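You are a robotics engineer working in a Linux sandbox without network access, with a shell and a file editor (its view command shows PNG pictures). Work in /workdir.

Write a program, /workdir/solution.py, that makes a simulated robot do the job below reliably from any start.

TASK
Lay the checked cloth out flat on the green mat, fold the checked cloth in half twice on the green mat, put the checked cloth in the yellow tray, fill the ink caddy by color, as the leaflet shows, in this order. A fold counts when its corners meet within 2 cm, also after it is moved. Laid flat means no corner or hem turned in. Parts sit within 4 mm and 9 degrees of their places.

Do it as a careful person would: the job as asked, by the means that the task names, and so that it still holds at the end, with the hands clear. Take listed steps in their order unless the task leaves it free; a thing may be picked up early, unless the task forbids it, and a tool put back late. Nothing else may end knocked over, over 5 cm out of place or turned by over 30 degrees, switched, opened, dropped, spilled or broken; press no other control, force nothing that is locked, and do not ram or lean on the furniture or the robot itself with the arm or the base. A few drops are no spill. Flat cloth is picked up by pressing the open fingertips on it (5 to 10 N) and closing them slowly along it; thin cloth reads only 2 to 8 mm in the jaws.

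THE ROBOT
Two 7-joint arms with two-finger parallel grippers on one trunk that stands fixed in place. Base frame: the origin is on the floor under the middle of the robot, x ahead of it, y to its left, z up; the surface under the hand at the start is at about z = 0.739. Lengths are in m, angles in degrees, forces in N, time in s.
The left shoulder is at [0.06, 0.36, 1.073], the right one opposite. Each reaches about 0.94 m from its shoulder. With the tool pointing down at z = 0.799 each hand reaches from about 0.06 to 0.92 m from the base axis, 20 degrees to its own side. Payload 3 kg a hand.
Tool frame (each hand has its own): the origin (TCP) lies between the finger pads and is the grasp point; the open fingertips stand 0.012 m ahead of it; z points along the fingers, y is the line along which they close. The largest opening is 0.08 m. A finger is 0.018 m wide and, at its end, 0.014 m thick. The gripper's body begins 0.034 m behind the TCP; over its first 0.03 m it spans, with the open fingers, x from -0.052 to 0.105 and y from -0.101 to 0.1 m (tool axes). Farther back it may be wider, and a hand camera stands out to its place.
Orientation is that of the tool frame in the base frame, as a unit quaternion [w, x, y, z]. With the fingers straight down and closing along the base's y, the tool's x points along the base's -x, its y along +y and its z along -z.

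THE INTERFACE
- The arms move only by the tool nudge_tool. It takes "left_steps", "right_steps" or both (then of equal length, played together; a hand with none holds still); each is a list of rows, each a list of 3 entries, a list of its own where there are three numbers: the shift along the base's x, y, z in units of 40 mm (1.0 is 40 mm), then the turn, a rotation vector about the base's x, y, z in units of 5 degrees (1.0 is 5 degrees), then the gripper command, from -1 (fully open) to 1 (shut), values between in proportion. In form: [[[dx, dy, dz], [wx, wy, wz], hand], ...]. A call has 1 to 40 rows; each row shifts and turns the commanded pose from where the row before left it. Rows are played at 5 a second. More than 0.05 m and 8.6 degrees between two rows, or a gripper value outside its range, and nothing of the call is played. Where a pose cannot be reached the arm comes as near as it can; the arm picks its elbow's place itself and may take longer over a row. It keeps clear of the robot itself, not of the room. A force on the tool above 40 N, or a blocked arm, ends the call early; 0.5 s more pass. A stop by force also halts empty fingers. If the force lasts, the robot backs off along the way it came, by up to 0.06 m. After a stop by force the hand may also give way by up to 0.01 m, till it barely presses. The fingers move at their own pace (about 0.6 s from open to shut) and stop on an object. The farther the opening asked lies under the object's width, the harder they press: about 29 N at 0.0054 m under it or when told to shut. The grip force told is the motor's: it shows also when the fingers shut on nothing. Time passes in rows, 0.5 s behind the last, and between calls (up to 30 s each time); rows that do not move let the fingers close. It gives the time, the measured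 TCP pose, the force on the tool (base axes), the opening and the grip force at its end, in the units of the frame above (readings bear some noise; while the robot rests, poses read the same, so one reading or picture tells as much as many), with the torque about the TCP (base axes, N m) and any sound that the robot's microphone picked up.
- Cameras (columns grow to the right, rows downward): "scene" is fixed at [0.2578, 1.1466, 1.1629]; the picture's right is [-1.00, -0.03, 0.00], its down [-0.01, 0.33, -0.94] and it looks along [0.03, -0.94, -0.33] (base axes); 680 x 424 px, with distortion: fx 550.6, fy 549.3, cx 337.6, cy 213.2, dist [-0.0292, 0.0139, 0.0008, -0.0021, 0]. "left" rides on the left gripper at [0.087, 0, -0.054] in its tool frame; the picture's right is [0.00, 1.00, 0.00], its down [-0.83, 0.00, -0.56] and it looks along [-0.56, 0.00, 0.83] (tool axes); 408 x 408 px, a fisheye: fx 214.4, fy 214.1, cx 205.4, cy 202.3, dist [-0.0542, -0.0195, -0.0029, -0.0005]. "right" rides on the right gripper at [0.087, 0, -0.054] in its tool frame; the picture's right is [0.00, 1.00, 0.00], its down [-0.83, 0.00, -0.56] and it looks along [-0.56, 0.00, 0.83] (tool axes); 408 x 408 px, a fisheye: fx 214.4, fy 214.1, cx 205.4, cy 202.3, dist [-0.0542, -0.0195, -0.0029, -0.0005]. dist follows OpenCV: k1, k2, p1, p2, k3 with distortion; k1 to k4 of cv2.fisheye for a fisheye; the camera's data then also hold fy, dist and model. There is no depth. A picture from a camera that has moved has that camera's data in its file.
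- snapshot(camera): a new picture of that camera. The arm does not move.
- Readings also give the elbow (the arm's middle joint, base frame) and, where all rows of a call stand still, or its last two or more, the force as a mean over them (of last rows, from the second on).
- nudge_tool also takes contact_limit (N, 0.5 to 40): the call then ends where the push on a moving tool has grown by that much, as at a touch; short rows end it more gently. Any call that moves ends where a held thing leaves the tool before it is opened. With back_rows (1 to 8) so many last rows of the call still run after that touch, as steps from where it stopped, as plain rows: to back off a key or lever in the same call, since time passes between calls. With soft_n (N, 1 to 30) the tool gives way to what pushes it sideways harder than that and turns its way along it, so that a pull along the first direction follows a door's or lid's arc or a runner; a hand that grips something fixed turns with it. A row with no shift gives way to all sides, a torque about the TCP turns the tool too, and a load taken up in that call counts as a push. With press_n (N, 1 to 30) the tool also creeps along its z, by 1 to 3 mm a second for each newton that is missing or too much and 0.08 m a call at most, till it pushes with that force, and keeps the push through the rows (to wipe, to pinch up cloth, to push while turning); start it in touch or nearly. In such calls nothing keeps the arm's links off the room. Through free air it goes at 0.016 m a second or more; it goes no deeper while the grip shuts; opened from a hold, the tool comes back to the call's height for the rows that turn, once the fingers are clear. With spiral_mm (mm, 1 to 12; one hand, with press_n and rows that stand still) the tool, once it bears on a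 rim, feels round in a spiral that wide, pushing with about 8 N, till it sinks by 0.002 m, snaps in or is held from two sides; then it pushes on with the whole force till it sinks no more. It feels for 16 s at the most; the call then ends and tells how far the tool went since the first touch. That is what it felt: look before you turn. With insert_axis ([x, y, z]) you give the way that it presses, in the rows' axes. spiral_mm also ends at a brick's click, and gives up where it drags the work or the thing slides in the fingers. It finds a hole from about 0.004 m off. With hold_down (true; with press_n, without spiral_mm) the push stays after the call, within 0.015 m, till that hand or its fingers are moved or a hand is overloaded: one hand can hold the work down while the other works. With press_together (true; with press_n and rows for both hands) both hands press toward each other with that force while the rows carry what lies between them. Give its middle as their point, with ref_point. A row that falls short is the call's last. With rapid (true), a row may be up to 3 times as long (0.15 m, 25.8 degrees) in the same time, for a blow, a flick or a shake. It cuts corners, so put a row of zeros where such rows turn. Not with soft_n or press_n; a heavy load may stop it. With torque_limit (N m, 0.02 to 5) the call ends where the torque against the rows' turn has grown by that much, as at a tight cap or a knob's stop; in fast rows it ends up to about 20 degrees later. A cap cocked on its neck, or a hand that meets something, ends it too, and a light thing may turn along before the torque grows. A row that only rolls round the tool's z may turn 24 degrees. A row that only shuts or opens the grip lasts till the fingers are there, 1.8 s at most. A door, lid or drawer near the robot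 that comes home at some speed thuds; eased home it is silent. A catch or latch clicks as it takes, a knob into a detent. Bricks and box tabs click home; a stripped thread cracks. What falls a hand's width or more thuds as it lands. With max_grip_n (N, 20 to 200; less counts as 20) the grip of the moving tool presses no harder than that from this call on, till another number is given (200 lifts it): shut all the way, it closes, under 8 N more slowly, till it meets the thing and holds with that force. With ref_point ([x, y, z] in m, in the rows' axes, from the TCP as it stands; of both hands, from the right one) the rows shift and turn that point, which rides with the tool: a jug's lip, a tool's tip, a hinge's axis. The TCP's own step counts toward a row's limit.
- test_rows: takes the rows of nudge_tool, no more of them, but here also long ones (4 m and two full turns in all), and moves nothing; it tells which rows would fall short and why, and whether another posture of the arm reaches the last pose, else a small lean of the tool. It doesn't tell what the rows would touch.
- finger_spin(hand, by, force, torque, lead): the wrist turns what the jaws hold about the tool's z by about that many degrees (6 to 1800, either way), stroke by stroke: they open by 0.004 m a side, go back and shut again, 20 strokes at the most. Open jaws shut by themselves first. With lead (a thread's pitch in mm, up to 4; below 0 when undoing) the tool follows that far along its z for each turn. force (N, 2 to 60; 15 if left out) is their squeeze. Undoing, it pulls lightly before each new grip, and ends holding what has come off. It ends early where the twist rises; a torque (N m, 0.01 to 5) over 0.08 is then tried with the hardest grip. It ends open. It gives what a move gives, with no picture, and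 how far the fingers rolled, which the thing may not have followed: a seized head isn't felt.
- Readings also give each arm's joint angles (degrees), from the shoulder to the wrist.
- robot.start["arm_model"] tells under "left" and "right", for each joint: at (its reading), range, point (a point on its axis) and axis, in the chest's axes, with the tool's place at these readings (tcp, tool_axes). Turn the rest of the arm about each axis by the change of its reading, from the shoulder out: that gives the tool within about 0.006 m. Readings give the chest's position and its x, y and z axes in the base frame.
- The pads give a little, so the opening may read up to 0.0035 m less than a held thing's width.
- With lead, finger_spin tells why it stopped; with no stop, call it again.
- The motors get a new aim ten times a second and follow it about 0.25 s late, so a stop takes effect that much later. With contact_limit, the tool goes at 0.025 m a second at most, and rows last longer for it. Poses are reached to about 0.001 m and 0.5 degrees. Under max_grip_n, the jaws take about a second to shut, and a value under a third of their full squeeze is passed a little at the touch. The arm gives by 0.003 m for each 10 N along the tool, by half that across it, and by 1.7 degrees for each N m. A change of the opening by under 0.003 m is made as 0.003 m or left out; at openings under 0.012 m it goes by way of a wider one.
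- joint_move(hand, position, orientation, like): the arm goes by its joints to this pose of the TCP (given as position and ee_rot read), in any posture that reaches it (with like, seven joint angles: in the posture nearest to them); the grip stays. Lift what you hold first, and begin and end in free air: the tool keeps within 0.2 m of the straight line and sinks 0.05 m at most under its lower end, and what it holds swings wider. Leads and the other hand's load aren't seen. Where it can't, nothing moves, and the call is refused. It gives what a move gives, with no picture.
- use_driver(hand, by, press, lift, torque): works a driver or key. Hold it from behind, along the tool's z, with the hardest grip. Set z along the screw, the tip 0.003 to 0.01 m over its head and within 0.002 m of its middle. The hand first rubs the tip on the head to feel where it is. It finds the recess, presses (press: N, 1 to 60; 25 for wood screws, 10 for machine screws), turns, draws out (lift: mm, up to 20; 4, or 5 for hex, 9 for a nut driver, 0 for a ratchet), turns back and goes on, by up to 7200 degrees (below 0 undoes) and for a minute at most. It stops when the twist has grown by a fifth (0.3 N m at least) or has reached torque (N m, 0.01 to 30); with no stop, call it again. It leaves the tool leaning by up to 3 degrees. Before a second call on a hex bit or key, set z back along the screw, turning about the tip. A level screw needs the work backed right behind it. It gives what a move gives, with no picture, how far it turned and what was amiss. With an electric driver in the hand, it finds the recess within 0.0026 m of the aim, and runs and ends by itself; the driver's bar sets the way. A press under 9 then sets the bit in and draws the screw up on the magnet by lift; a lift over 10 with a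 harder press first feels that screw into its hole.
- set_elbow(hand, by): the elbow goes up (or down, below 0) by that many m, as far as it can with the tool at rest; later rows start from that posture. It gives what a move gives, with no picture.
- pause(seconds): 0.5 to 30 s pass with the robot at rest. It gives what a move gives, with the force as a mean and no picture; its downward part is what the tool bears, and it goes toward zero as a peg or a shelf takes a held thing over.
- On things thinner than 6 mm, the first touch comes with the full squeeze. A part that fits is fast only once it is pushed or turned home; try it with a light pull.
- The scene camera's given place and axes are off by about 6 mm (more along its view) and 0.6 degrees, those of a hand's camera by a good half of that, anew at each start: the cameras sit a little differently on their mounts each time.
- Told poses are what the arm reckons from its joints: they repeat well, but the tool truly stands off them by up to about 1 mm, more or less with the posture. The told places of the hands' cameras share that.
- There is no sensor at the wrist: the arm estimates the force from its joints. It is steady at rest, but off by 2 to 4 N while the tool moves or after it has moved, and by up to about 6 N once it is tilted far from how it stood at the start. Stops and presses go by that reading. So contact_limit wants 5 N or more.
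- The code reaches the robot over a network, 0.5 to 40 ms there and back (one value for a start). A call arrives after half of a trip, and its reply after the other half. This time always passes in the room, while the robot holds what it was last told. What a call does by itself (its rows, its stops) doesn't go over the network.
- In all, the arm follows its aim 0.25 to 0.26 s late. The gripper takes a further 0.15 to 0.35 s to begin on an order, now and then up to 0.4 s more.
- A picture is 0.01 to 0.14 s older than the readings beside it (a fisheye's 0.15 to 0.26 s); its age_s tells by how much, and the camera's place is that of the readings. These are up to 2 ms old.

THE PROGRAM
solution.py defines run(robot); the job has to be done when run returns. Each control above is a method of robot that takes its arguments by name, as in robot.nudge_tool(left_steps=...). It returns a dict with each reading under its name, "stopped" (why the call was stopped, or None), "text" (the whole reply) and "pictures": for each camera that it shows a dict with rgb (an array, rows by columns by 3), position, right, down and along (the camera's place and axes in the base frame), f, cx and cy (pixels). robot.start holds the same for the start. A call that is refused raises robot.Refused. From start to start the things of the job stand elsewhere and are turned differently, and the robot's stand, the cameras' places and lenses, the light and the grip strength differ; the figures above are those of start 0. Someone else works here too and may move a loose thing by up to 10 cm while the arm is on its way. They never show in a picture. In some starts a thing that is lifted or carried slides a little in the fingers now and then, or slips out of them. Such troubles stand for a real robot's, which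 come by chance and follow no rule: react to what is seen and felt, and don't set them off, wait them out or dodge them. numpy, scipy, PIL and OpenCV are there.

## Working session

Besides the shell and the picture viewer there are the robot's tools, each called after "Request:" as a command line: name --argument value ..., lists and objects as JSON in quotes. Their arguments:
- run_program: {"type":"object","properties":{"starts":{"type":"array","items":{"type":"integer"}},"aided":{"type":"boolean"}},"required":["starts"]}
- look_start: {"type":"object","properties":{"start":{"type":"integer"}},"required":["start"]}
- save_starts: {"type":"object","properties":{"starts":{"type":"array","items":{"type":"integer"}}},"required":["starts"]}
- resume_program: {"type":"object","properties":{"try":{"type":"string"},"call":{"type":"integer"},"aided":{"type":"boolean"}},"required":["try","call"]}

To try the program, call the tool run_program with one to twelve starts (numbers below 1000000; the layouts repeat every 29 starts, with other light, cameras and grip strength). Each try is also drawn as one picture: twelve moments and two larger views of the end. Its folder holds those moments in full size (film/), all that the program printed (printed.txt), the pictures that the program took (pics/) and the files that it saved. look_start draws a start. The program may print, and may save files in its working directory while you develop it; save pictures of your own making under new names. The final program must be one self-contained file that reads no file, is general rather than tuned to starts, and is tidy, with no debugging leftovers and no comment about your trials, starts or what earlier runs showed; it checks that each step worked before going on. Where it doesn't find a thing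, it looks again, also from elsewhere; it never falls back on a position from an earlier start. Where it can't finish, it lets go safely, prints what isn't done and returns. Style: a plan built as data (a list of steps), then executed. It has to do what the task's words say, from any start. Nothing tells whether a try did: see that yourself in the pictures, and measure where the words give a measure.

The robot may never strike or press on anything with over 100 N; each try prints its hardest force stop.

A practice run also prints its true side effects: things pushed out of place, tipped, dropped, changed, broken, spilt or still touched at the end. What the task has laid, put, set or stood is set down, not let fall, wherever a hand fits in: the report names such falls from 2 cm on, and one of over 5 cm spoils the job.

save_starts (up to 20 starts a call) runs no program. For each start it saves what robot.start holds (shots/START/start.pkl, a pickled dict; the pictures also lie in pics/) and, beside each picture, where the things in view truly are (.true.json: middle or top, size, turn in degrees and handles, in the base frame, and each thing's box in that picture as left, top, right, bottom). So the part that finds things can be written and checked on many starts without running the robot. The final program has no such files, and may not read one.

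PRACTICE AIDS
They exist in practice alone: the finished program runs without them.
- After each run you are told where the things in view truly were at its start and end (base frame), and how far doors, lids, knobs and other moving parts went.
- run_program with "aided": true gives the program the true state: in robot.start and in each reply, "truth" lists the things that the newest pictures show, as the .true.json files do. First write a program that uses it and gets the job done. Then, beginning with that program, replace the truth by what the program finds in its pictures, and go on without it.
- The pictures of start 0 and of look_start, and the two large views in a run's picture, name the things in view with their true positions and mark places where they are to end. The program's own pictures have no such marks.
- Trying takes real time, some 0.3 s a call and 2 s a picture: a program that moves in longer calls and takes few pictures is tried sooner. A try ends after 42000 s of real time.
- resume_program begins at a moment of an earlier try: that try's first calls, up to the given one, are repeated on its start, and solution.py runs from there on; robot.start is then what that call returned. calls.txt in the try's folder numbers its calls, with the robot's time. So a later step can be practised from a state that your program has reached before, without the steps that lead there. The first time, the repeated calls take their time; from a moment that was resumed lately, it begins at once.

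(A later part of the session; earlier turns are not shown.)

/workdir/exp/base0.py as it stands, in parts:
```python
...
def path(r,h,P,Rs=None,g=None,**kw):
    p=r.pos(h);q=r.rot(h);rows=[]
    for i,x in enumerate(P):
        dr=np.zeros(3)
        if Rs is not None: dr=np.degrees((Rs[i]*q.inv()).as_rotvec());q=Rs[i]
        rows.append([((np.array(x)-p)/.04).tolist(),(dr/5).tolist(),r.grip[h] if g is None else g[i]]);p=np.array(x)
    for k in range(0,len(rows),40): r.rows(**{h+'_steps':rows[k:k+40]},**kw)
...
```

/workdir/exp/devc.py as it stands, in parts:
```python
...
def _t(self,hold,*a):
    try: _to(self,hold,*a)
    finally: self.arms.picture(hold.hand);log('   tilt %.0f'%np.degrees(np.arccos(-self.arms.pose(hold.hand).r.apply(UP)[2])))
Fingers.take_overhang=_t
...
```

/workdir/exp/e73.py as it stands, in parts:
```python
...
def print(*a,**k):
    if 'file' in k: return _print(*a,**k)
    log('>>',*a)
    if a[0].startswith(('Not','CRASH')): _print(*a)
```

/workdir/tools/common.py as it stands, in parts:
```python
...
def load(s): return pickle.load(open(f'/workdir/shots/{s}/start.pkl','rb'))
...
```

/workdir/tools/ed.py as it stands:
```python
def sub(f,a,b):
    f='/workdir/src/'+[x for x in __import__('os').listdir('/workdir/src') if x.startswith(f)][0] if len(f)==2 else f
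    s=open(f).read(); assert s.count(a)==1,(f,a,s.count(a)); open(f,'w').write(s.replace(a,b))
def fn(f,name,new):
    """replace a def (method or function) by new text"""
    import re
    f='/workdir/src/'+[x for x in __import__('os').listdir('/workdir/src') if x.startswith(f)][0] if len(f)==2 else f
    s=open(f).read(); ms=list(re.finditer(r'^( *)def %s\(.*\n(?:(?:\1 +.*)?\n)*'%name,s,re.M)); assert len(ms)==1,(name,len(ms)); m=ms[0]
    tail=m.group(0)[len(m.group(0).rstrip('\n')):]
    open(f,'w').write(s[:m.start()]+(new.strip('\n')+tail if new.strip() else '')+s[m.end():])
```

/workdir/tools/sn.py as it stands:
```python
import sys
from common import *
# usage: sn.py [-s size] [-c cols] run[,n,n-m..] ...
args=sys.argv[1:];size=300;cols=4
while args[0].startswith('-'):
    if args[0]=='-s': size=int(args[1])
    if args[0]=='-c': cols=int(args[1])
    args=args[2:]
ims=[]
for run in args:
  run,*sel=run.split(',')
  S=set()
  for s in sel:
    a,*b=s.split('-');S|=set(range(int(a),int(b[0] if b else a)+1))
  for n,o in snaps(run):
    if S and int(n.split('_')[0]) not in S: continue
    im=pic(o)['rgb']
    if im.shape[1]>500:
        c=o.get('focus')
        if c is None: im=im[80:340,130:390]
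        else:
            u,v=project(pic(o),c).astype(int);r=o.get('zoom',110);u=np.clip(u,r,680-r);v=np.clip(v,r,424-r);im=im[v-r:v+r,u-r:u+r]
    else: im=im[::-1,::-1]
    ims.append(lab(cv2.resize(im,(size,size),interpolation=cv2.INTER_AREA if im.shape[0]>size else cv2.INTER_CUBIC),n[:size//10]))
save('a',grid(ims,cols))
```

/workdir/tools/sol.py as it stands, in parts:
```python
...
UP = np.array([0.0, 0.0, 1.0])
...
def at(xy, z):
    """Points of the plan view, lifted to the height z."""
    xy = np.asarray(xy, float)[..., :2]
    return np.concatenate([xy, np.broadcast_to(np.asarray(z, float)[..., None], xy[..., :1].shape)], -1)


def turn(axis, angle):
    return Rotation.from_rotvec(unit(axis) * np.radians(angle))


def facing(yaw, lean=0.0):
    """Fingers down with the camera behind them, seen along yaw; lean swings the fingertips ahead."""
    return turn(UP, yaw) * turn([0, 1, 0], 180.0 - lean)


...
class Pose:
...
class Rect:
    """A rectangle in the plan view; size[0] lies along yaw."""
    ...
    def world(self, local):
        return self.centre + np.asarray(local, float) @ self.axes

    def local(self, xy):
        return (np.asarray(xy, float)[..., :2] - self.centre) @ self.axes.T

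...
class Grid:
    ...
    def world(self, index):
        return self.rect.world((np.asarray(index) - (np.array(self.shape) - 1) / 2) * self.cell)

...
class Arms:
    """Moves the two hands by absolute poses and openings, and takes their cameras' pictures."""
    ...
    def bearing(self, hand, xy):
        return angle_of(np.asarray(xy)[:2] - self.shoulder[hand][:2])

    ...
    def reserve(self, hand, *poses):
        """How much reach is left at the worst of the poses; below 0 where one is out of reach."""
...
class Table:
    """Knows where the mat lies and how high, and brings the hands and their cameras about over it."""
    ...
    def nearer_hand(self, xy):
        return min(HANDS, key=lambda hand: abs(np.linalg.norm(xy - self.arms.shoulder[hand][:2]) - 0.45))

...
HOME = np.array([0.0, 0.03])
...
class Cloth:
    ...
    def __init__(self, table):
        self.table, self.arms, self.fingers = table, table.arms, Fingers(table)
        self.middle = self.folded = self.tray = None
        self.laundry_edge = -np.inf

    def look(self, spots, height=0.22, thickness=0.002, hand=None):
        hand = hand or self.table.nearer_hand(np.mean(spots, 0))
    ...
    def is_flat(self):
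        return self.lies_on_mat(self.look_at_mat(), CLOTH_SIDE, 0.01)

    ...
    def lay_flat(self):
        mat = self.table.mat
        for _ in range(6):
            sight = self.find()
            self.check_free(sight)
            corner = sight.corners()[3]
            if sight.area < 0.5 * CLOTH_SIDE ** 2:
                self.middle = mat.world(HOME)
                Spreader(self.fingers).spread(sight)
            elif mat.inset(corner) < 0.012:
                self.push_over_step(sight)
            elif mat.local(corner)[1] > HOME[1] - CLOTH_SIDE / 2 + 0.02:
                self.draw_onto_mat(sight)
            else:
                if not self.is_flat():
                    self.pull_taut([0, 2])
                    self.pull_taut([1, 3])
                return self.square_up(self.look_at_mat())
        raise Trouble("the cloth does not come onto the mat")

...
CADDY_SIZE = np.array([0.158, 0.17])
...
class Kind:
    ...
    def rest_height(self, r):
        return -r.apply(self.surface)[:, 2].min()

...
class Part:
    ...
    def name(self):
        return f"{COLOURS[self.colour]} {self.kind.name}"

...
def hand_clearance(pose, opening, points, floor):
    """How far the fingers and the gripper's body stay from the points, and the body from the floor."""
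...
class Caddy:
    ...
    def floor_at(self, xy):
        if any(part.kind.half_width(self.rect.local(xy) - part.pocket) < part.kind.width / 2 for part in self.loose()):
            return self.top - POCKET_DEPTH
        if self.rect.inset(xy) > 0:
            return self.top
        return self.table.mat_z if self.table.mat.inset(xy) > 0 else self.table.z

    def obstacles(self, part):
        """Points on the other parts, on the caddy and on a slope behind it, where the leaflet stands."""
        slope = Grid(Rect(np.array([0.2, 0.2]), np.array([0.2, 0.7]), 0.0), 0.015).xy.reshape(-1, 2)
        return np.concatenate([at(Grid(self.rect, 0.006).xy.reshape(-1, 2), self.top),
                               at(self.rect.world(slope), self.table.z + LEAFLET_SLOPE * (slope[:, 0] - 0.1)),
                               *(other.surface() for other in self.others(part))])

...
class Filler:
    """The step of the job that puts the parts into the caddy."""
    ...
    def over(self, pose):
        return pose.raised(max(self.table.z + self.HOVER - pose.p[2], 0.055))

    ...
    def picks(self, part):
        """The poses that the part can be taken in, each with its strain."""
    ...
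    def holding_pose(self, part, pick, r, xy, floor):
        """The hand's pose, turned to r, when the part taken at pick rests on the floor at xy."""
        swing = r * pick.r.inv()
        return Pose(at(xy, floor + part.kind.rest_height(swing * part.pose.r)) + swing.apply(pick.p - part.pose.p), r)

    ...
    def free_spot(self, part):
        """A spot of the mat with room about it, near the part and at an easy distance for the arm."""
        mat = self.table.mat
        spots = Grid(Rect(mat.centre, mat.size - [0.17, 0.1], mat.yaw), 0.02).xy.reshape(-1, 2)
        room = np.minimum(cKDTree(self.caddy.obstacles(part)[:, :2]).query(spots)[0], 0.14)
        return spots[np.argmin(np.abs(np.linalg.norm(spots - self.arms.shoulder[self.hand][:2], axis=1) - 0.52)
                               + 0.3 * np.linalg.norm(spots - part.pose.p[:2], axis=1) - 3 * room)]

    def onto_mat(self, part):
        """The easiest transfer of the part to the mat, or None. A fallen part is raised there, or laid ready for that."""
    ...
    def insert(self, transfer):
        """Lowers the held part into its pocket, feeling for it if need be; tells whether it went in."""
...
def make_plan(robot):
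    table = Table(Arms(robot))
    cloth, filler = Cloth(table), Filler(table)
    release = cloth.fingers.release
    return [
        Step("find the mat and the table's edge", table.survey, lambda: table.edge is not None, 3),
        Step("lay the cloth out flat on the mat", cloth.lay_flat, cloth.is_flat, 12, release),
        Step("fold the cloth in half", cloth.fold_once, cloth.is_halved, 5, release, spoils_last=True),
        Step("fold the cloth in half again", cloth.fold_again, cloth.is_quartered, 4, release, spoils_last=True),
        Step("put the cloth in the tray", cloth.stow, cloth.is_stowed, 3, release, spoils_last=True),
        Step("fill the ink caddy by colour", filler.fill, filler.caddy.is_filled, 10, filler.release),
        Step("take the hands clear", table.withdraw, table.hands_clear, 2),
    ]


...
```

```bash
cd /workdir && python3 - <<'EOF'
import sys
sys.path.insert(0,'tools')
from ed import *
sub('66', """        self.laundry_edge = -np.inf
""", """        self.laundry_edge = -np.inf
        self.rumpled = False
""")
sub('66', """                self.middle = mat.world(HOME)
                Spreader""", """                self.middle, self.rumpled = mat.world(HOME), True
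                Spreader""")
sub('66', """                if not self.is_flat():
                    self.pull_taut""", """                if self.rumpled:
                    self.pull_taut""")
sub('90', "cloth.is_flat, 12,", "cloth.is_flat, 6,")
EOF
cat exp/devp.py exp/e73.py exp/e72.py exp/p.py; ls runs/122_start235 | head; grep -n "transfer\|Trouble\|DROP" runs/122_start235/log.txt | head -80 | cut -c1-220
```

```text
# ---- parts hooks
def _tp(part):
    t = TRUTH.get(part.name.replace('refill', 'ink refill').replace('cube', 'ink cube'))
    return t
def _err(part):
    t = _tp(part)
    return (mm(part.pose.p - t['centre']) + (' tilt %d/%d' % (part.tilt, t['tilt']) if t['tilt'] + part.tilt > 3 else '')) if t and part.pose else '-' if part.pose else 'NONE'
def after(cls, name, f):
    g = getattr(cls, name)
    def _w(self, *a, **k):
        r = g(self, *a, **k); f(self, r, *a); return r
    setattr(cls, name, _w)
_LM = [None]
_bm = best_match
def best_match(*a):
    _LM[0] = _bm(*a); return _LM[0]
_SH = [0]
after(View, 'fit_caddy', lambda s, r, *a: _SH.__setitem__(0, r[1]))
after(Caddy, 'fit_camera', lambda s, r: log('mount', (s.arms.mount[s.hand] * 1000).round(1)))
after(Caddy, 'find', lambda s, r: log('%.0f c%d caddy' % (s.arms.state['clock'], _CALLS[0]), mm(s.table.mat.local(s.rect.centre)), '%.2f' % _SH[0]))
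after(Caddy, 'find_parts', lambda s, r: log('%.0f c%d #%d parts' % (s.arms.state['clock'], _CALLS[0], _N[0]), *[_err(p) for p in s.loose()]))
after(Caddy, 'confirm_loose', lambda s, r, p: log('%.0f c%d #%d' % (s.arms.state['clock'], _CALLS[0], _N[0]), p.name, r, _err(p), '%.2f %.2f' % (_LM[0].paint, _LM[0].outline), 'yaw %.0f lean %.0f' % (s.arms.pose(s.hand).yaw, np.degrees(np.arcsin(-s.arms.pose(s.hand).r.apply([1, 0, 0])[2])))))
after(Caddy, 'confirm_seated', lambda s, r, p, v: log('    seated', p.name, r, mm((_LM[0].pose.p - s.seat_of(p).p)[:2]), '%.2f' % _LM[0].outline, 'cad %.2f' % _SH[0]))
after(Filler, 'set_down', lambda s, r, *a: log('    set down'))
_rng=np.random.default_rng(START+1000*DROPSEED)
_carry=Filler.carry;_ND=[0]
def _cr(self,transfer,goal):
    t,a,h=self.table,self.arms,self.hand
    if self.caddy.rect.inset(goal.p)>0 and self.holds(transfer.part) and _rng.random()<0.5 and _ND[0]<6:
        _ND[0]+=1
        tv=t.travel
        def fake(goals,clearance,speed):
            s=a.pose(h);g=goal.raised(max(0,t.z+clearance-goal.p[2]));f=min(_rng.uniform(0.45,1.15),1);n=max(int(s.gap(g)[0]/0.03),int(s.gap(g)[1]/5),5)+1
            w=a.opening(h)+0.02
            a.play({h:[(a.between(h,s,g,min(k/n,1)),w if k>=f*n-1 else 0) for k in range(1,n+4)]})
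            a.set_opening([h],0.0);tv(goals,clearance=clearance,speed=speed);a.robot.pause(seconds=2);a.picture(h)
            T=_tp(transfer.part);log('DROP c%d #%d'%(_CALLS[0],_N[0]),transfer.part.name,'%.2f'%f,mm(np.r_[self.caddy.rect.local(np.array(T['centre'])),T['centre'][2]-t.z]),T['tilt'])
        mr=t.make_room;t.make_room(h,goal.p);t.travel=fake
        try: return _carry(self,transfer,goal)
        finally: del t.travel
    _carry(self,transfer,goal)
Filler.carry=_cr
_mp2=make_plan;_fill=Filler.fill;_LT=[]
def make_plan(r):
    p=_mp2(r);p[1].attempts=18;f=p[1].act
    def act():
        try: f()
        except Trouble as e:
            _LT.append(str(e)+str(_ND[0]))
            if _LT.count(_LT[-1])>=3: p[1].attempts=0
            raise
    p[1].act=act
    return p
def print(*a,**k):
    if 'file' in k: return _print(*a,**k)
    log('>>',*a)
    if a[0].startswith(('Not','CRASH')): _print(*a)
_mp=make_plan
def make_plan(r):
    p=_mp(r)
    return [p[0],p[5],p[6]]
DROPSEED=0
calls.txt
film
film.png
log.txt
moves.txt
pics
printed.txt
snap001_l_survey.find_mat.pkl
snap002_r_survey.find_mat.pkl
snap003_l__sv.survey.pkl
8:DROP c64 #23 yellow refill 0.50 [-117,-35,11] 90
9:>> Trouble: the yellow refill is not in the fingers as it should be
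14:DROP c112 #43 blue refill 0.52 [-24,21,52] 0
15:>> Trouble: the blue refill is not in the fingers as it should be
28:DROP c220 #84 pink refill 1.00 [35,49,52] 0
29:>> Trouble: the pink refill is not in the fingers as it should be
41:DROP c315 #120 pink refill 0.88 [13,108,30] 0
42:>> Trouble: the pink refill is not in the fingers as it should be
71:DROP c491 #173 yellow dauber 0.99 [22,-8,32] 78
72:>> Trouble: the yellow dauber is not in the fingers as it should be
89:>> Trouble: the yellow refill is no longer where it was
185:DROP c1268 #472 blue refill 1.00 [24,13,33] 90
186:>> Trouble: the blue refill is not in the fingers as it should be
455:>> Trouble: the blue refill is no longer where it was
```

```bash
cd /workdir && sed -n 68,135p runs/122_start235/log.txt | cut -c1-200; echo ...; sed -n 185,215p runs/122_start235/log.txt | cut -c1-200
```

```text
   !! 706.1 fill.move.insert the right tool went since the first touch: [0.0001, -0.0012, -0.0089] | stopped in row 3 (right hand): it sank
    seated blue dauber True [2,-2] 0.62 cad 0.58
711 c481 #172 yellow dauber True [0,0,0] 0.85 0.71 yaw -8 lean 0
DROP c491 #173 yellow dauber 0.99 [22,-8,32] 78
>> Trouble: the yellow dauber is not in the fingers as it should be
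731 c496 caddy [100,-322] 0.47
    seated blue refill True [2,-1] 0.65 cad 0.47
    seated pink refill True [3,0] 0.47 cad 0.47
    seated yellow refill True [2,0] 0.41 cad 0.47
    seated pink dauber True [2,2] 0.51 cad 0.47
    seated blue dauber True [1,-2] 0.64 cad 0.47
739 c504 caddy [101,-321] 0.47
    seated blue refill True [0,-2] 0.67 cad 0.47
    seated pink refill True [2,-1] 0.46 cad 0.47
    seated yellow refill True [1,-1] 0.41 cad 0.47
    seated pink dauber True [0,1] 0.53 cad 0.47
    seated blue dauber True [0,-3] 0.64 cad 0.47
806 c548 caddy [101,-321] 0.47
    seated yellow dauber False [1,-1] 0.33 cad 0.47
812 c554 #201 parts [0,0,-2] tilt 84/78 [1,1,1] [1,0,1] [1,1,1]
819 c556 #202 yellow refill False [0,1,0] -0.38 0.50 yaw 22 lean 0
>> Trouble: the yellow refill is no longer where it was
821 c558 caddy [101,-321] 0.51
    seated blue refill True [1,-2] 0.65 cad 0.51
    seated pink refill True [3,-1] 0.50 cad 0.51
    seated pink dauber True [1,1] 0.51 cad 0.51
    seated blue dauber True [1,-3] 0.66 cad 0.51
829 c566 caddy [101,-322] 0.51
    seated blue refill True [1,0] 0.65 cad 0.51
    seated pink refill True [2,0] 0.48 cad 0.51
    seated pink dauber True [1,2] 0.52 cad 0.51
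    seated blue dauber True [1,-2] 0.64 cad 0.51
927 c610 caddy [101,-322] 0.44
    seated yellow refill True [1,0] 0.34 cad 0.44
    seated yellow dauber False [1,0] 0.30 cad 0.44
932 c616 #229 parts [0,0,0] [1,1,4] tilt 68/78 [1,1,1] [2,1,1] [1,0,1]
938 c618 #230 pink refill True [1,1,0] 0.31 0.48 yaw -8 lean -0
    set down
958 c630 caddy [100,-321] 0.50
    seated blue refill True [0,-1] 0.66 cad 0.50
    seated pink dauber True [1,1] 0.50 cad 0.50
    seated blue dauber True [0,-2] 0.64 cad 0.50
1052 c678 caddy [101,-321] 0.48
    seated yellow refill True [1,0] 0.48 cad 0.48
1058 c684 #256 parts [0,1,0] [0,0,0] [0,1,-1] tilt 82/78 [0,1,1] [1,1,1] [0,0,1]
1061 c686 #257 yellow refill True [1,1,0] -0.22 0.52 yaw 22 lean -0
    set down
1081 c698 caddy [100,-321] 0.50
    seated blue refill True [1,-1] 0.62 cad 0.50
    seated pink dauber True [1,1] 0.48 cad 0.50
    seated blue dauber True [0,-2] 0.64 cad 0.50
1156 c750 caddy [100,-321] 0.45
    seated yellow dauber False [1,0] 0.29 cad 0.45
1161 c756 #285 parts [0,2,0] [0,2,0] [0,2,-2] tilt 84/78 [0,1,1] [0,1,1] [0,1,1]
1168 c758 #286 blue dauber True [1,1,0] 0.39 0.51 yaw 22 lean -0
    set down
1188 c769 caddy [102,-322] 0.51
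    seated blue refill True [0,-1] 0.59 cad 0.51
    seated pink dauber True [0,1] 0.50 cad 0.51
1271 c825 caddy [101,-322] 0.47
    seated yellow dauber False [1,0] 0.29 cad 0.47
1276 c831 #316 parts [0,2,0] [1,1,0] [-1,0,-2] tilt 84/78 [0,2,0] [0,1,1] [1,0,1] [0,1,1]
1282 c833 #317 blue refill True [0,0,0] 0.15 0.55 yaw -23 lean -0
    set down
1302 c845 caddy [100,-322] 0.52
    seated pink dauber True [2,2] 0.49 cad 0.52
1383 c901 caddy [100,-321] 0.46
    seated yellow dauber False [1,-1] 0.29 cad 0.46
...
DROP c1268 #472 blue refill 1.00 [24,13,33] 90
>> Trouble: the blue refill is not in the fingers as it should be
1960 c1273 caddy [101,-322] 0.47
    seated pink dauber True [0,1] 0.50 cad 0.47
    seated pink refill True [1,1] 0.44 cad 0.47
1967 c1281 caddy [101,-321] 0.47
    seated pink dauber True [0,1] 0.52 cad 0.47
    seated pink refill True [0,0] 0.50 cad 0.47
1990 c1307 #489 parts [1,2,0] [0,3,1] tilt 88/90 [0,1,1] tilt 96/95 [0,1,0] [0,0,1] [1,1,1] [1,1,1]
2004 c1309 #490 yellow dauber True [-1,1,2] tilt 91/95 0.81 0.71 yaw 18 lean 21
    set down
2025 c1319 caddy [101,-322] 0.54
    seated pink dauber True [1,1] 0.50 cad 0.54
    seated pink refill True [0,0] 0.48 cad 0.54
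2049 c1345 #503 parts [1,2,0] [0,2,0] tilt 92/90 [0,2,0] [0,1,0] [1,1,1] [1,0,1] [1,1,1]
2064 c1347 #504 blue refill True [0,2,0] tilt 92/90 0.78 0.82 yaw -78 lean -14
    set down
2084 c1359 caddy [101,-321] 0.52
    seated pink dauber True [1,1] 0.51 cad 0.52
    seated pink refill True [1,0] 0.52 cad 0.52
2108 c1385 #517 parts [1,2,0] [-1,1,0] tilt 90/90 [0,1,0] [0,2,0] [0,1,1] [1,1,1] [1,0,1]
2120 c1387 #518 blue refill True [-2,1,1] tilt 88/90 0.81 0.78 yaw 12 lean -14
    set down
2137 c1398 caddy [101,-322] 0.51
    seated pink dauber True [1,1] 0.51 cad 0.51
    seated pink refill True [1,0] 0.48 cad 0.51
2161 c1424 #531 parts [1,1,0] [-1,0,0] tilt 90/90 [-1,1,0] [0,2,0] [0,0,1] [1,0,1] [1,1,1]
2174 c1426 #532 blue refill True [-3,-1,1] tilt 88/90 0.78 0.76 yaw 12 lean -14
    set down
2191 c1437 caddy [101,-321] 0.52
    seated pink dauber True [1,0] 0.50 cad 0.52
```

```bash
cd /workdir && ls -t tools | head -40 | tr '\n' ' '; cat tools/build.sh; sed -n 1,7p runs/122_start235/log.txt | cut -c1-200; cat exp/dev.py | head -70
```

```text
sol.py sg.py tc.py z5.py z4.py fs.sh z3.py f2.py z1.py hv.sh t11.py st.sh sv.sh z2.py h2.py h.py ed.py c10.py c9.py c8.py c6.py c7.py c5.py c4.py c3.py c2.py c1.py pv.py common.py t10.py t9.py cs.py fm.py lg.sh t5.py t4.py build.sh t3.py zm.py sn.py #!/bin/bash
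# build.sh [extra files appended]
cd /workdir; cat src/*.py "$@" > solution.py; cat src/*.py > tools/sol.py
if [ $# -gt 0 ]; then echo 'run = quiet(run)' >> solution.py; fi
python3 -m py_compile solution.py
survey Rect(centre=array([ 0.69  , -0.0929]), size=array([0.3655, 0.4055]), yaw=np.float64(-6.919169667423658)) 0.7392 {'left': array([-0.0001,  0.0041,  0.0033,  0.0024,  0.0013,  0.0078]), 'right': 
>> Done: find the mat and the table's edge
45 c30 caddy [101,-325] 0.50
mount [ 0.6  0.5 -5.4  2.6 -0.  -5.9]
74 c46 caddy [99,-325] 0.54
79 c52 #21 parts [0,2,0] [0,2,0] [0,2,0] [0,1,0] [0,1,0] [-1,1,0] [0,1,1] [1,2,1] [0,1,1]
86 c54 #22 yellow refill True [1,1,0] 0.64 0.70 yaw 24 lean 0
# ---- development hooks
import pickle, os, time, sys, traceback
_T0 = time.time(); _N = [0]; TRUTH = {}
np.set_printoptions(precision=4, suppress=True, linewidth=200)
def log(*a):
    with open('log.txt', 'a') as f: print(*a, file=f)
_picture = Arms.picture
def _pic(self, hand):
    o = self.robot.snapshot(camera=hand)
    for t in o.get('truth') or []: TRUTH.setdefault(t['name'], {}).update(t)
    p = Picture(o["pictures"][hand], self.pose(hand), self.opening(hand), self.mount[hand])
    names = [f.name for f in traceback.extract_stack()[:-1] if f.filename == __file__ or 'solution' in f.filename]
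    names = [n for n in names if n not in ('run', 'look_at', 'look_from', '<listcomp>', '<lambda>', '_w')]
    _N[0] += 1; p.number = _N[0]
    pickle.dump(dict(o, tool=(p.tool.p, p.tool.r.as_quat()), opening=p.opening, mount=self.mount[hand], clock=self.state['clock'], table=getattr(self, 'tab', None) and self.tab.mat and (self.tab.mat.centre, self.tab.mat.size, self.tab.mat.yaw, self.tab.mat_z)),
                open('snap%03d_%s_%s.pkl' % (_N[0], hand[0], '.'.join(names[-2:])), 'wb'))
    return p
Arms.picture = _pic
_play = Arms.play
def _pl(self, tracks, **k):
    s = _play(self, tracks, **k)
    extra = [l for l in self.state['text'].split('\n') if not l.startswith(('stops so far', 'left_', 'right_', 'chest', 'clock', 'left joints', 'right joints'))]
    with open('moves.txt', 'a') as f:
        print('%.1f' % self.state['clock'], '%.0f' % (time.time() - _T0), '.'.join(x.name for x in traceback.extract_stack()[-5:-1]), k, *[(h, len(t), t[-1][0].p, self.pose(h).p, '%.1f' % self.pose(h).gap(t[-1][0])[1], self.opening(h), self.state[h + '_gripper_force'], self.state[h + '_contact_force'], self.state[h + '_joint angles']) for h, t in tracks.items()], extra, file=f)
    if extra and 'as much as was asked' not in extra[0] and not ('press_n' in k and 'left the tool' in extra[0]): log('   !! %.1f' % self.state['clock'], '.'.join(x.name for x in traceback.extract_stack()[-4:-1]), ' | '.join(extra)[:110])
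    return s
Arms.play = _pl
_tinit = Table.__init__
def _ti(self, arms): _tinit(self, arms); arms.tab = self
Table.__init__ = _ti
_survey = Table.survey
def _sv(self):
    key = '/workdir/exp/cal_%s.pkl' % os.getcwd().split('start')[-1]
    if self.arms.robot.start.get('clock', 1) > 0:
        c, s, y, self.mat_z, self.arms.mount = pickle.load(open(key, 'rb')); self.mat = Rect(c, s, y); self.edge = -0.2045
        self.arms.asked_opening = {h: self.arms.opening(h) if self.arms.state[h + '_gripper_force'] < 2 else 0 for h in HANDS}
        return
    _survey(self)
    pickle.dump((self.mat.centre, self.mat.size, self.mat.yaw, self.mat_z, self.arms.mount), open(key, 'wb'))
    log('survey', self.mat, '%.4f' % self.mat_z, self.arms.mount, TRUTH.get('green mat'))
Table.survey = _sv
def true_cloth():
    return np.array(TRUTH['checked cloth']['own_corners']) if 'checked cloth' in TRUTH else None
def mm(v): return str((np.asarray(v) * 1000).round().astype(int).tolist()).replace(' ', '')
def variant():
    k = int(open('/workdir/exp/k').read()); open('/workdir/exp/k', 'w').write(str(k + 1)); return k
def scene(a, tag='', focus=None, zoom=70, quietly=False):
    o = a.robot.snapshot(camera='scene')
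    for t in o.get('truth') or []: TRUTH.setdefault(t['name'], {}).update(t)
    _N[0] += 1
    c = TRUTH.get('checked cloth')
    if focus is None and c: focus = np.array(c['centre']) + [0, 0, 0.02]
    pickle.dump(dict(o, focus=focus, zoom=zoom), open('snap%03d_s_%s.pkl' % (_N[0], tag), 'wb'))
    if c and tag and not quietly: log('  #%d %s' % (_N[0], tag), (true_cloth() * 1000).round().astype(int).tolist(), 'top', c['top_z'], 'open', c['lies_open'])
    return true_cloth()
def quiet(f):
    def _w(robot):
        try: f(robot)
        except Exception as e:
            open('crash.txt', 'w').write(traceback.format_exc()); print('CRASH', repr(e), [(x.name, x.lineno) for x in traceback.extract_tb(e.__traceback__)[-4:]])
    return _w
def fold_report():
    c = true_cloth() * 1000
    m, t = TRUTH['green mat'], TRUTH.get('yellow tray')
    ref = t if t and np.linalg.norm(c.mean(0)[:2] / 1000 - (t.get('centre') or t['top'])[:2]) < 0.14 else m
    c = np.c_[Rect(np.zeros(2), 0, wrap(ref['yaw'], 90)).local(c), c[:, 2]]
    D = np.linalg.norm(c[:, None] - c, axis=-1); P = np.linalg.norm((c[:, None] - c)[..., :2], axis=-1)
    if D.max() < 90: return 'ALL4 %.0f ' % D.max() + mm((c[[2, 3, 0]] - c[1]) / 1000) + ' x%.0f' % c[0, 0]
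    for pairs in (((0, 1), (3, 2)), ((0, 3), (1, 2))):
        if max(D[p] for p in pairs) < 90: return 'HALF ' + mm([(c[i] - c[j]) / 1000 for i, j in pairs])
```

```bash
cd /workdir/tools && python3 sn.py -s 400 -c 3 122_start235,518 122_start235,532 122_start235,530 2>&1 | tail -3
```

```text
(no output)
```

View /workdir/v/a.png

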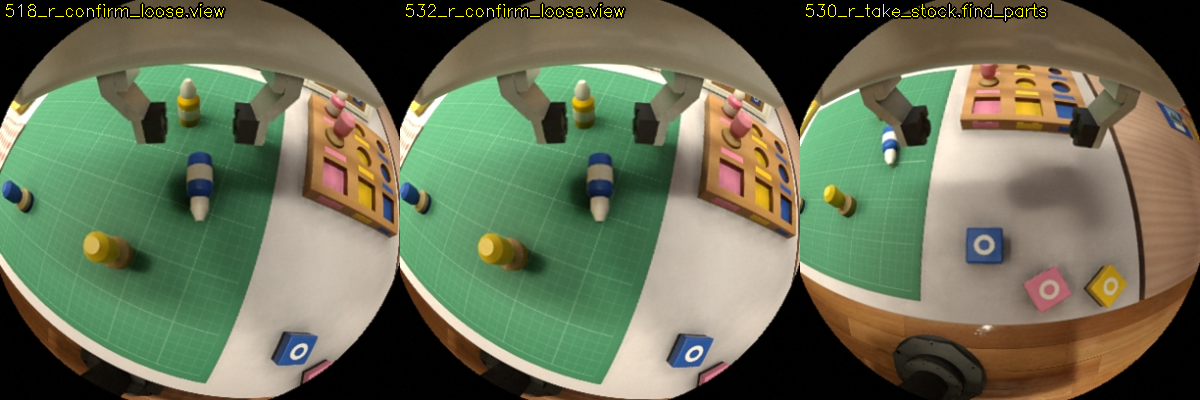

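```bash
cd /workdir && cat tools/common.py; cat tools/c10.py | head -50
```

```text
import pickle,json,numpy as np,cv2
def load(s): return pickle.load(open(f'/workdir/shots/{s}/start.pkl','rb'))
def truth(s):
    out={}
    for c in ('scene','left','right'):
        for t in json.load(open(f'/workdir/shots/{s}/pics/000_{c}.true.json'))['things']:
            out.setdefault(t['name'],{}).update({k:v for k,v in t.items() if k!='box'})
    return out
def save(n,im): cv2.imwrite('/workdir/v/'+n+'.png',im[...,::-1] if im.ndim==3 else im)
def grid(ims,nc):
    h=max(i.shape[0] for i in ims);w=max(i.shape[1] for i in ims)
    nr=-(-len(ims)//nc);G=np.zeros((nr*h,nc*w,3),np.uint8)
    for k,i in enumerate(ims):
        if i.ndim==2:i=np.dstack([i]*3)
        G[k//nc*h:k//nc*h+i.shape[0],k%nc*w:k%nc*w+i.shape[1]]=i
    return G
def lab(im,t):
    im=np.ascontiguousarray(im).copy();cv2.putText(im,str(t),(4,16),0,0.55,(0,0,0),3);cv2.putText(im,str(t),(4,16),0,0.55,(255,255,0),1);return im
import glob,os
def snaps(run):
    return [(os.path.basename(f)[4:-4],pickle.load(open(f,'rb'))) for f in sorted(glob.glob(f'/workdir/runs/{run}'+('' if 'start' in run else '*')+f'/snap*.pkl'))]
def pic(o): return list(o['pictures'].values())[0]
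def project(p,P):
    d=np.asarray(P,float)-p['position'];x=d@np.array(p['right']);y=d@np.array(p['down']);z=d@np.array(p['along'])
    k=p['dist']
    if p['model']=='fisheye':
        r=np.hypot(x,y)+1e-12;t=np.arctan2(r,z);td=t*(1+k[0]*t**2+k[1]*t**4+k[2]*t**6+k[3]*t**8);td=np.where(t>1.35,9,td)
        u=x/r*td;v=y/r*td
    else:
        z=np.maximum(z,1e-3);a=x/z;b=y/z;r2=a*a+b*b;f=1+k[0]*r2+k[1]*r2**2
        u=a*f+2*k[2]*a*b+k[3]*(r2+2*a*a);v=b*f+k[2]*(r2+2*b*b)+2*k[3]*a*b
    return np.stack([p['cx']+p['f']*u,p['cy']+p['fy']*v],-1)
def plane(p,c,ex,ey,w,h,res):
    a=(np.arange(int(w/res))*res-w/2);b=(np.arange(int(h/res))*res-h/2)
    P=np.array(c)+a[None,:,None]*np.array(ex)+b[:,None,None]*np.array(ey)
    uv=project(p,P).astype(np.float32)
    return cv2.remap(p['rgb'],uv[...,0],uv[...,1],cv2.INTER_CUBIC)
def top(p,c,w,h,res): return plane(p,c,[0,-1,0],[-1,0,0],w,h,res)
from c6 import *
for run in sys.argv[1:]:
  S=snaps(run);ks=(10,14,15) if run<'1' and run>'06' else (12,15,16);t=TB(S[ks[0]][1]);cad,pal=rough_caddy(t,P(S[ks[0]][1]));t0=time.time()
  vs=[View(P(S[k][1]),pal).expect_bare(t,cad) for k in ks];T={}
  for k in ks: T.update(TR(S[k][1]))
  print(run)
  for c in range(3):
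    seeds=[];out=[]
    for xy in np.concatenate([v.blots(c,t.z+0.025) for v in vs[::-1]]):
      if all(np.linalg.norm(xy-s)>0.015 for s in seeds): seeds.append(xy)
    for xy in seeds:
      ms=[best_match(vs,Part(k,c),k.standing(),xy,t.z,0.018,COARSE) for k in KINDS]
      n=min((n for n in T if n.startswith(COLOURS[c]) and 'centre' in T[n]),key=lambda n:np.linalg.norm(xy-T[n]['centre'][:2]));d=np.linalg.norm(xy-T[n]['centre'][:2])
      out.append('%s%d:'%(n.split()[-1][0],d*1000)+'/'.join('%d,%d'%(m.paint*100,m.outline*100) for m in ms))
      if T[n].get('tilt',0)>8 and d<0.02:
        for k in KINDS:
          t1=time.time();m=refined(vs,Part(k,c),best_match(vs,Part(k,c),k.fallen(),xy,t.z,0.025,COARSE),t.z,COARSE);print('   fallen',k.name,(m.pose.p-T[n]['centre'])*1000,Part(k,c,m.pose).tilt,m.paint,m.outline,time.time()-t1)
    print('  ',*out)
  print('%.0f s'%(time.time()-t0))
```

```bash
cd /workdir && tools/build.sh && cat > tools/off.py <<'EOF'
import sys,glob,pickle,numpy as np
from sol import *
import sol
np.set_printoptions(precision=3,suppress=True,linewidth=160)
class FakeRobot:
    def __init__(s): s.start={'chest position':[0,0,1.073]}
def snap(run,n): return pickle.load(open(glob.glob(f'/workdir/runs/{run}/snap{n:03d}_*')[0],'rb'))
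def setup(mat,mat_z=0.741,cad=(0.1,-0.325)):
    t=Table(Arms(FakeRobot()));t.mat=mat;t.mat_z=mat_z;t.edge=-0.2045
    f=Filler(t);c=f.caddy
    c.rect=Rect(mat.world(cad),CADDY_SIZE,mat.yaw);c.hand=t.nearer_hand(c.rect.centre)
    return t,f,c
def place(c,p,xy,tilt=0,yaw=0,floor=None):
    r=turn(UP,yaw)*turn([0,1,0],tilt)
    p.pose=Pose(at(xy,(c.floor_at(xy) if floor is None else floor)+p.kind.rest_height(r)),r)
def lean_of(r): return np.degrees(np.arcsin(-r.apply([1,0,0])[2]))
def show(tr):
    if tr is None: return 'None'
    ax=(tr.r*tr.pick.r.inv()).apply(tr.part.axis)
    return '%s pick yaw %.0f lean %.0f -> yaw %.0f lean %.0f tilt %.0f strain %.1f spot %s'%(tr.part.name,tr.pick.yaw,lean_of(tr.pick.r),Pose(0,tr.r).yaw,lean_of(tr.r),np.degrees(np.arccos(np.clip(ax[2],-1,1))),tr.strain,tr.spot)
EOF
cat > tools/o1.py <<'EOF'
from off import *
T={}
for n in range(519,533):
    o=snap('122_start235',n)
    for t in o['truth']: T.setdefault(t['name'],{}).update(t)
cen,size,yaw,z=o['table']
t,f,c=setup(Rect(cen,size,yaw),z)
for p in c.parts:
    q=T[p.name.replace('refill','ink refill').replace('cube','ink cube')]
    xy=np.array(q['centre'][:2])
    print(p.name,t.mat.local(xy),q['tilt'],q.get('yaw'))
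    place(c,p,xy,q['tilt'],192 if q['tilt']>30 else q.get('yaw',0))
p=c.parts[2]
print(show(f.onto_mat(p)))
s=f.free_spot(p);print(t.mat.local(s),np.linalg.norm(s-t.arms.shoulder['right'][:2]),t.arms.bearing('right',s))
print([(round(q.yaw),round(lean_of(q.r)),round(st,1)) for q,st in f.picks(p)])
obs=c.obstacles(p)
for pick,_ in f.picks(p):
  for swing in (0,60,-60,120,180):
    for lean in (-56,-52,-48,-44):
        r=facing(t.arms.bearing('right',s)+swing,lean)
        pl=f.holding_pose(p,pick,r,s,t.mat_z)
        ax=(r*pick.r.inv()).apply(p.axis);tilt=np.degrees(np.arccos(ax[2]))
        if tilt<30: print(round(lean_of(pick.r)),swing,lean,'tilt %.0f'%tilt,'clear %.3f'%hand_clearance(pl,0.05,obs,t.z),'res %.3f'%t.arms.reserve('right',pl,f.over(pl)))
EOF
cd tools && python3 o1.py
```

```text
pink refill [ 0.155 -0.269] 0 -91.0
yellow refill [ 0.069 -0.102] 0 -15.0
blue refill [-0.005 -0.144] 90 101.0
pink dauber [ 0.104 -0.269] 0 138.0
yellow dauber [-0.087 -0.092] 0 15.0
blue dauber [-0.09  0.06] 0 136.0
pink cube [-0.166 -0.33 ] 0 -158.0
yellow cube [-0.172 -0.394] 0 125.0
blue cube [-0.125 -0.272] 0 -96.0
blue refill pick yaw 12 lean -14 -> yaw 12 lean -16 tilt 88 strain 72.6 spot [ 0.663 -0.231]
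[-0.01 -0.14] 0.6168949971974734 12.101061872813906
[(12, -7, np.float64(1.5)), (12, -14, np.float64(0.7)), (12, -22, np.float64(2.2))]
```

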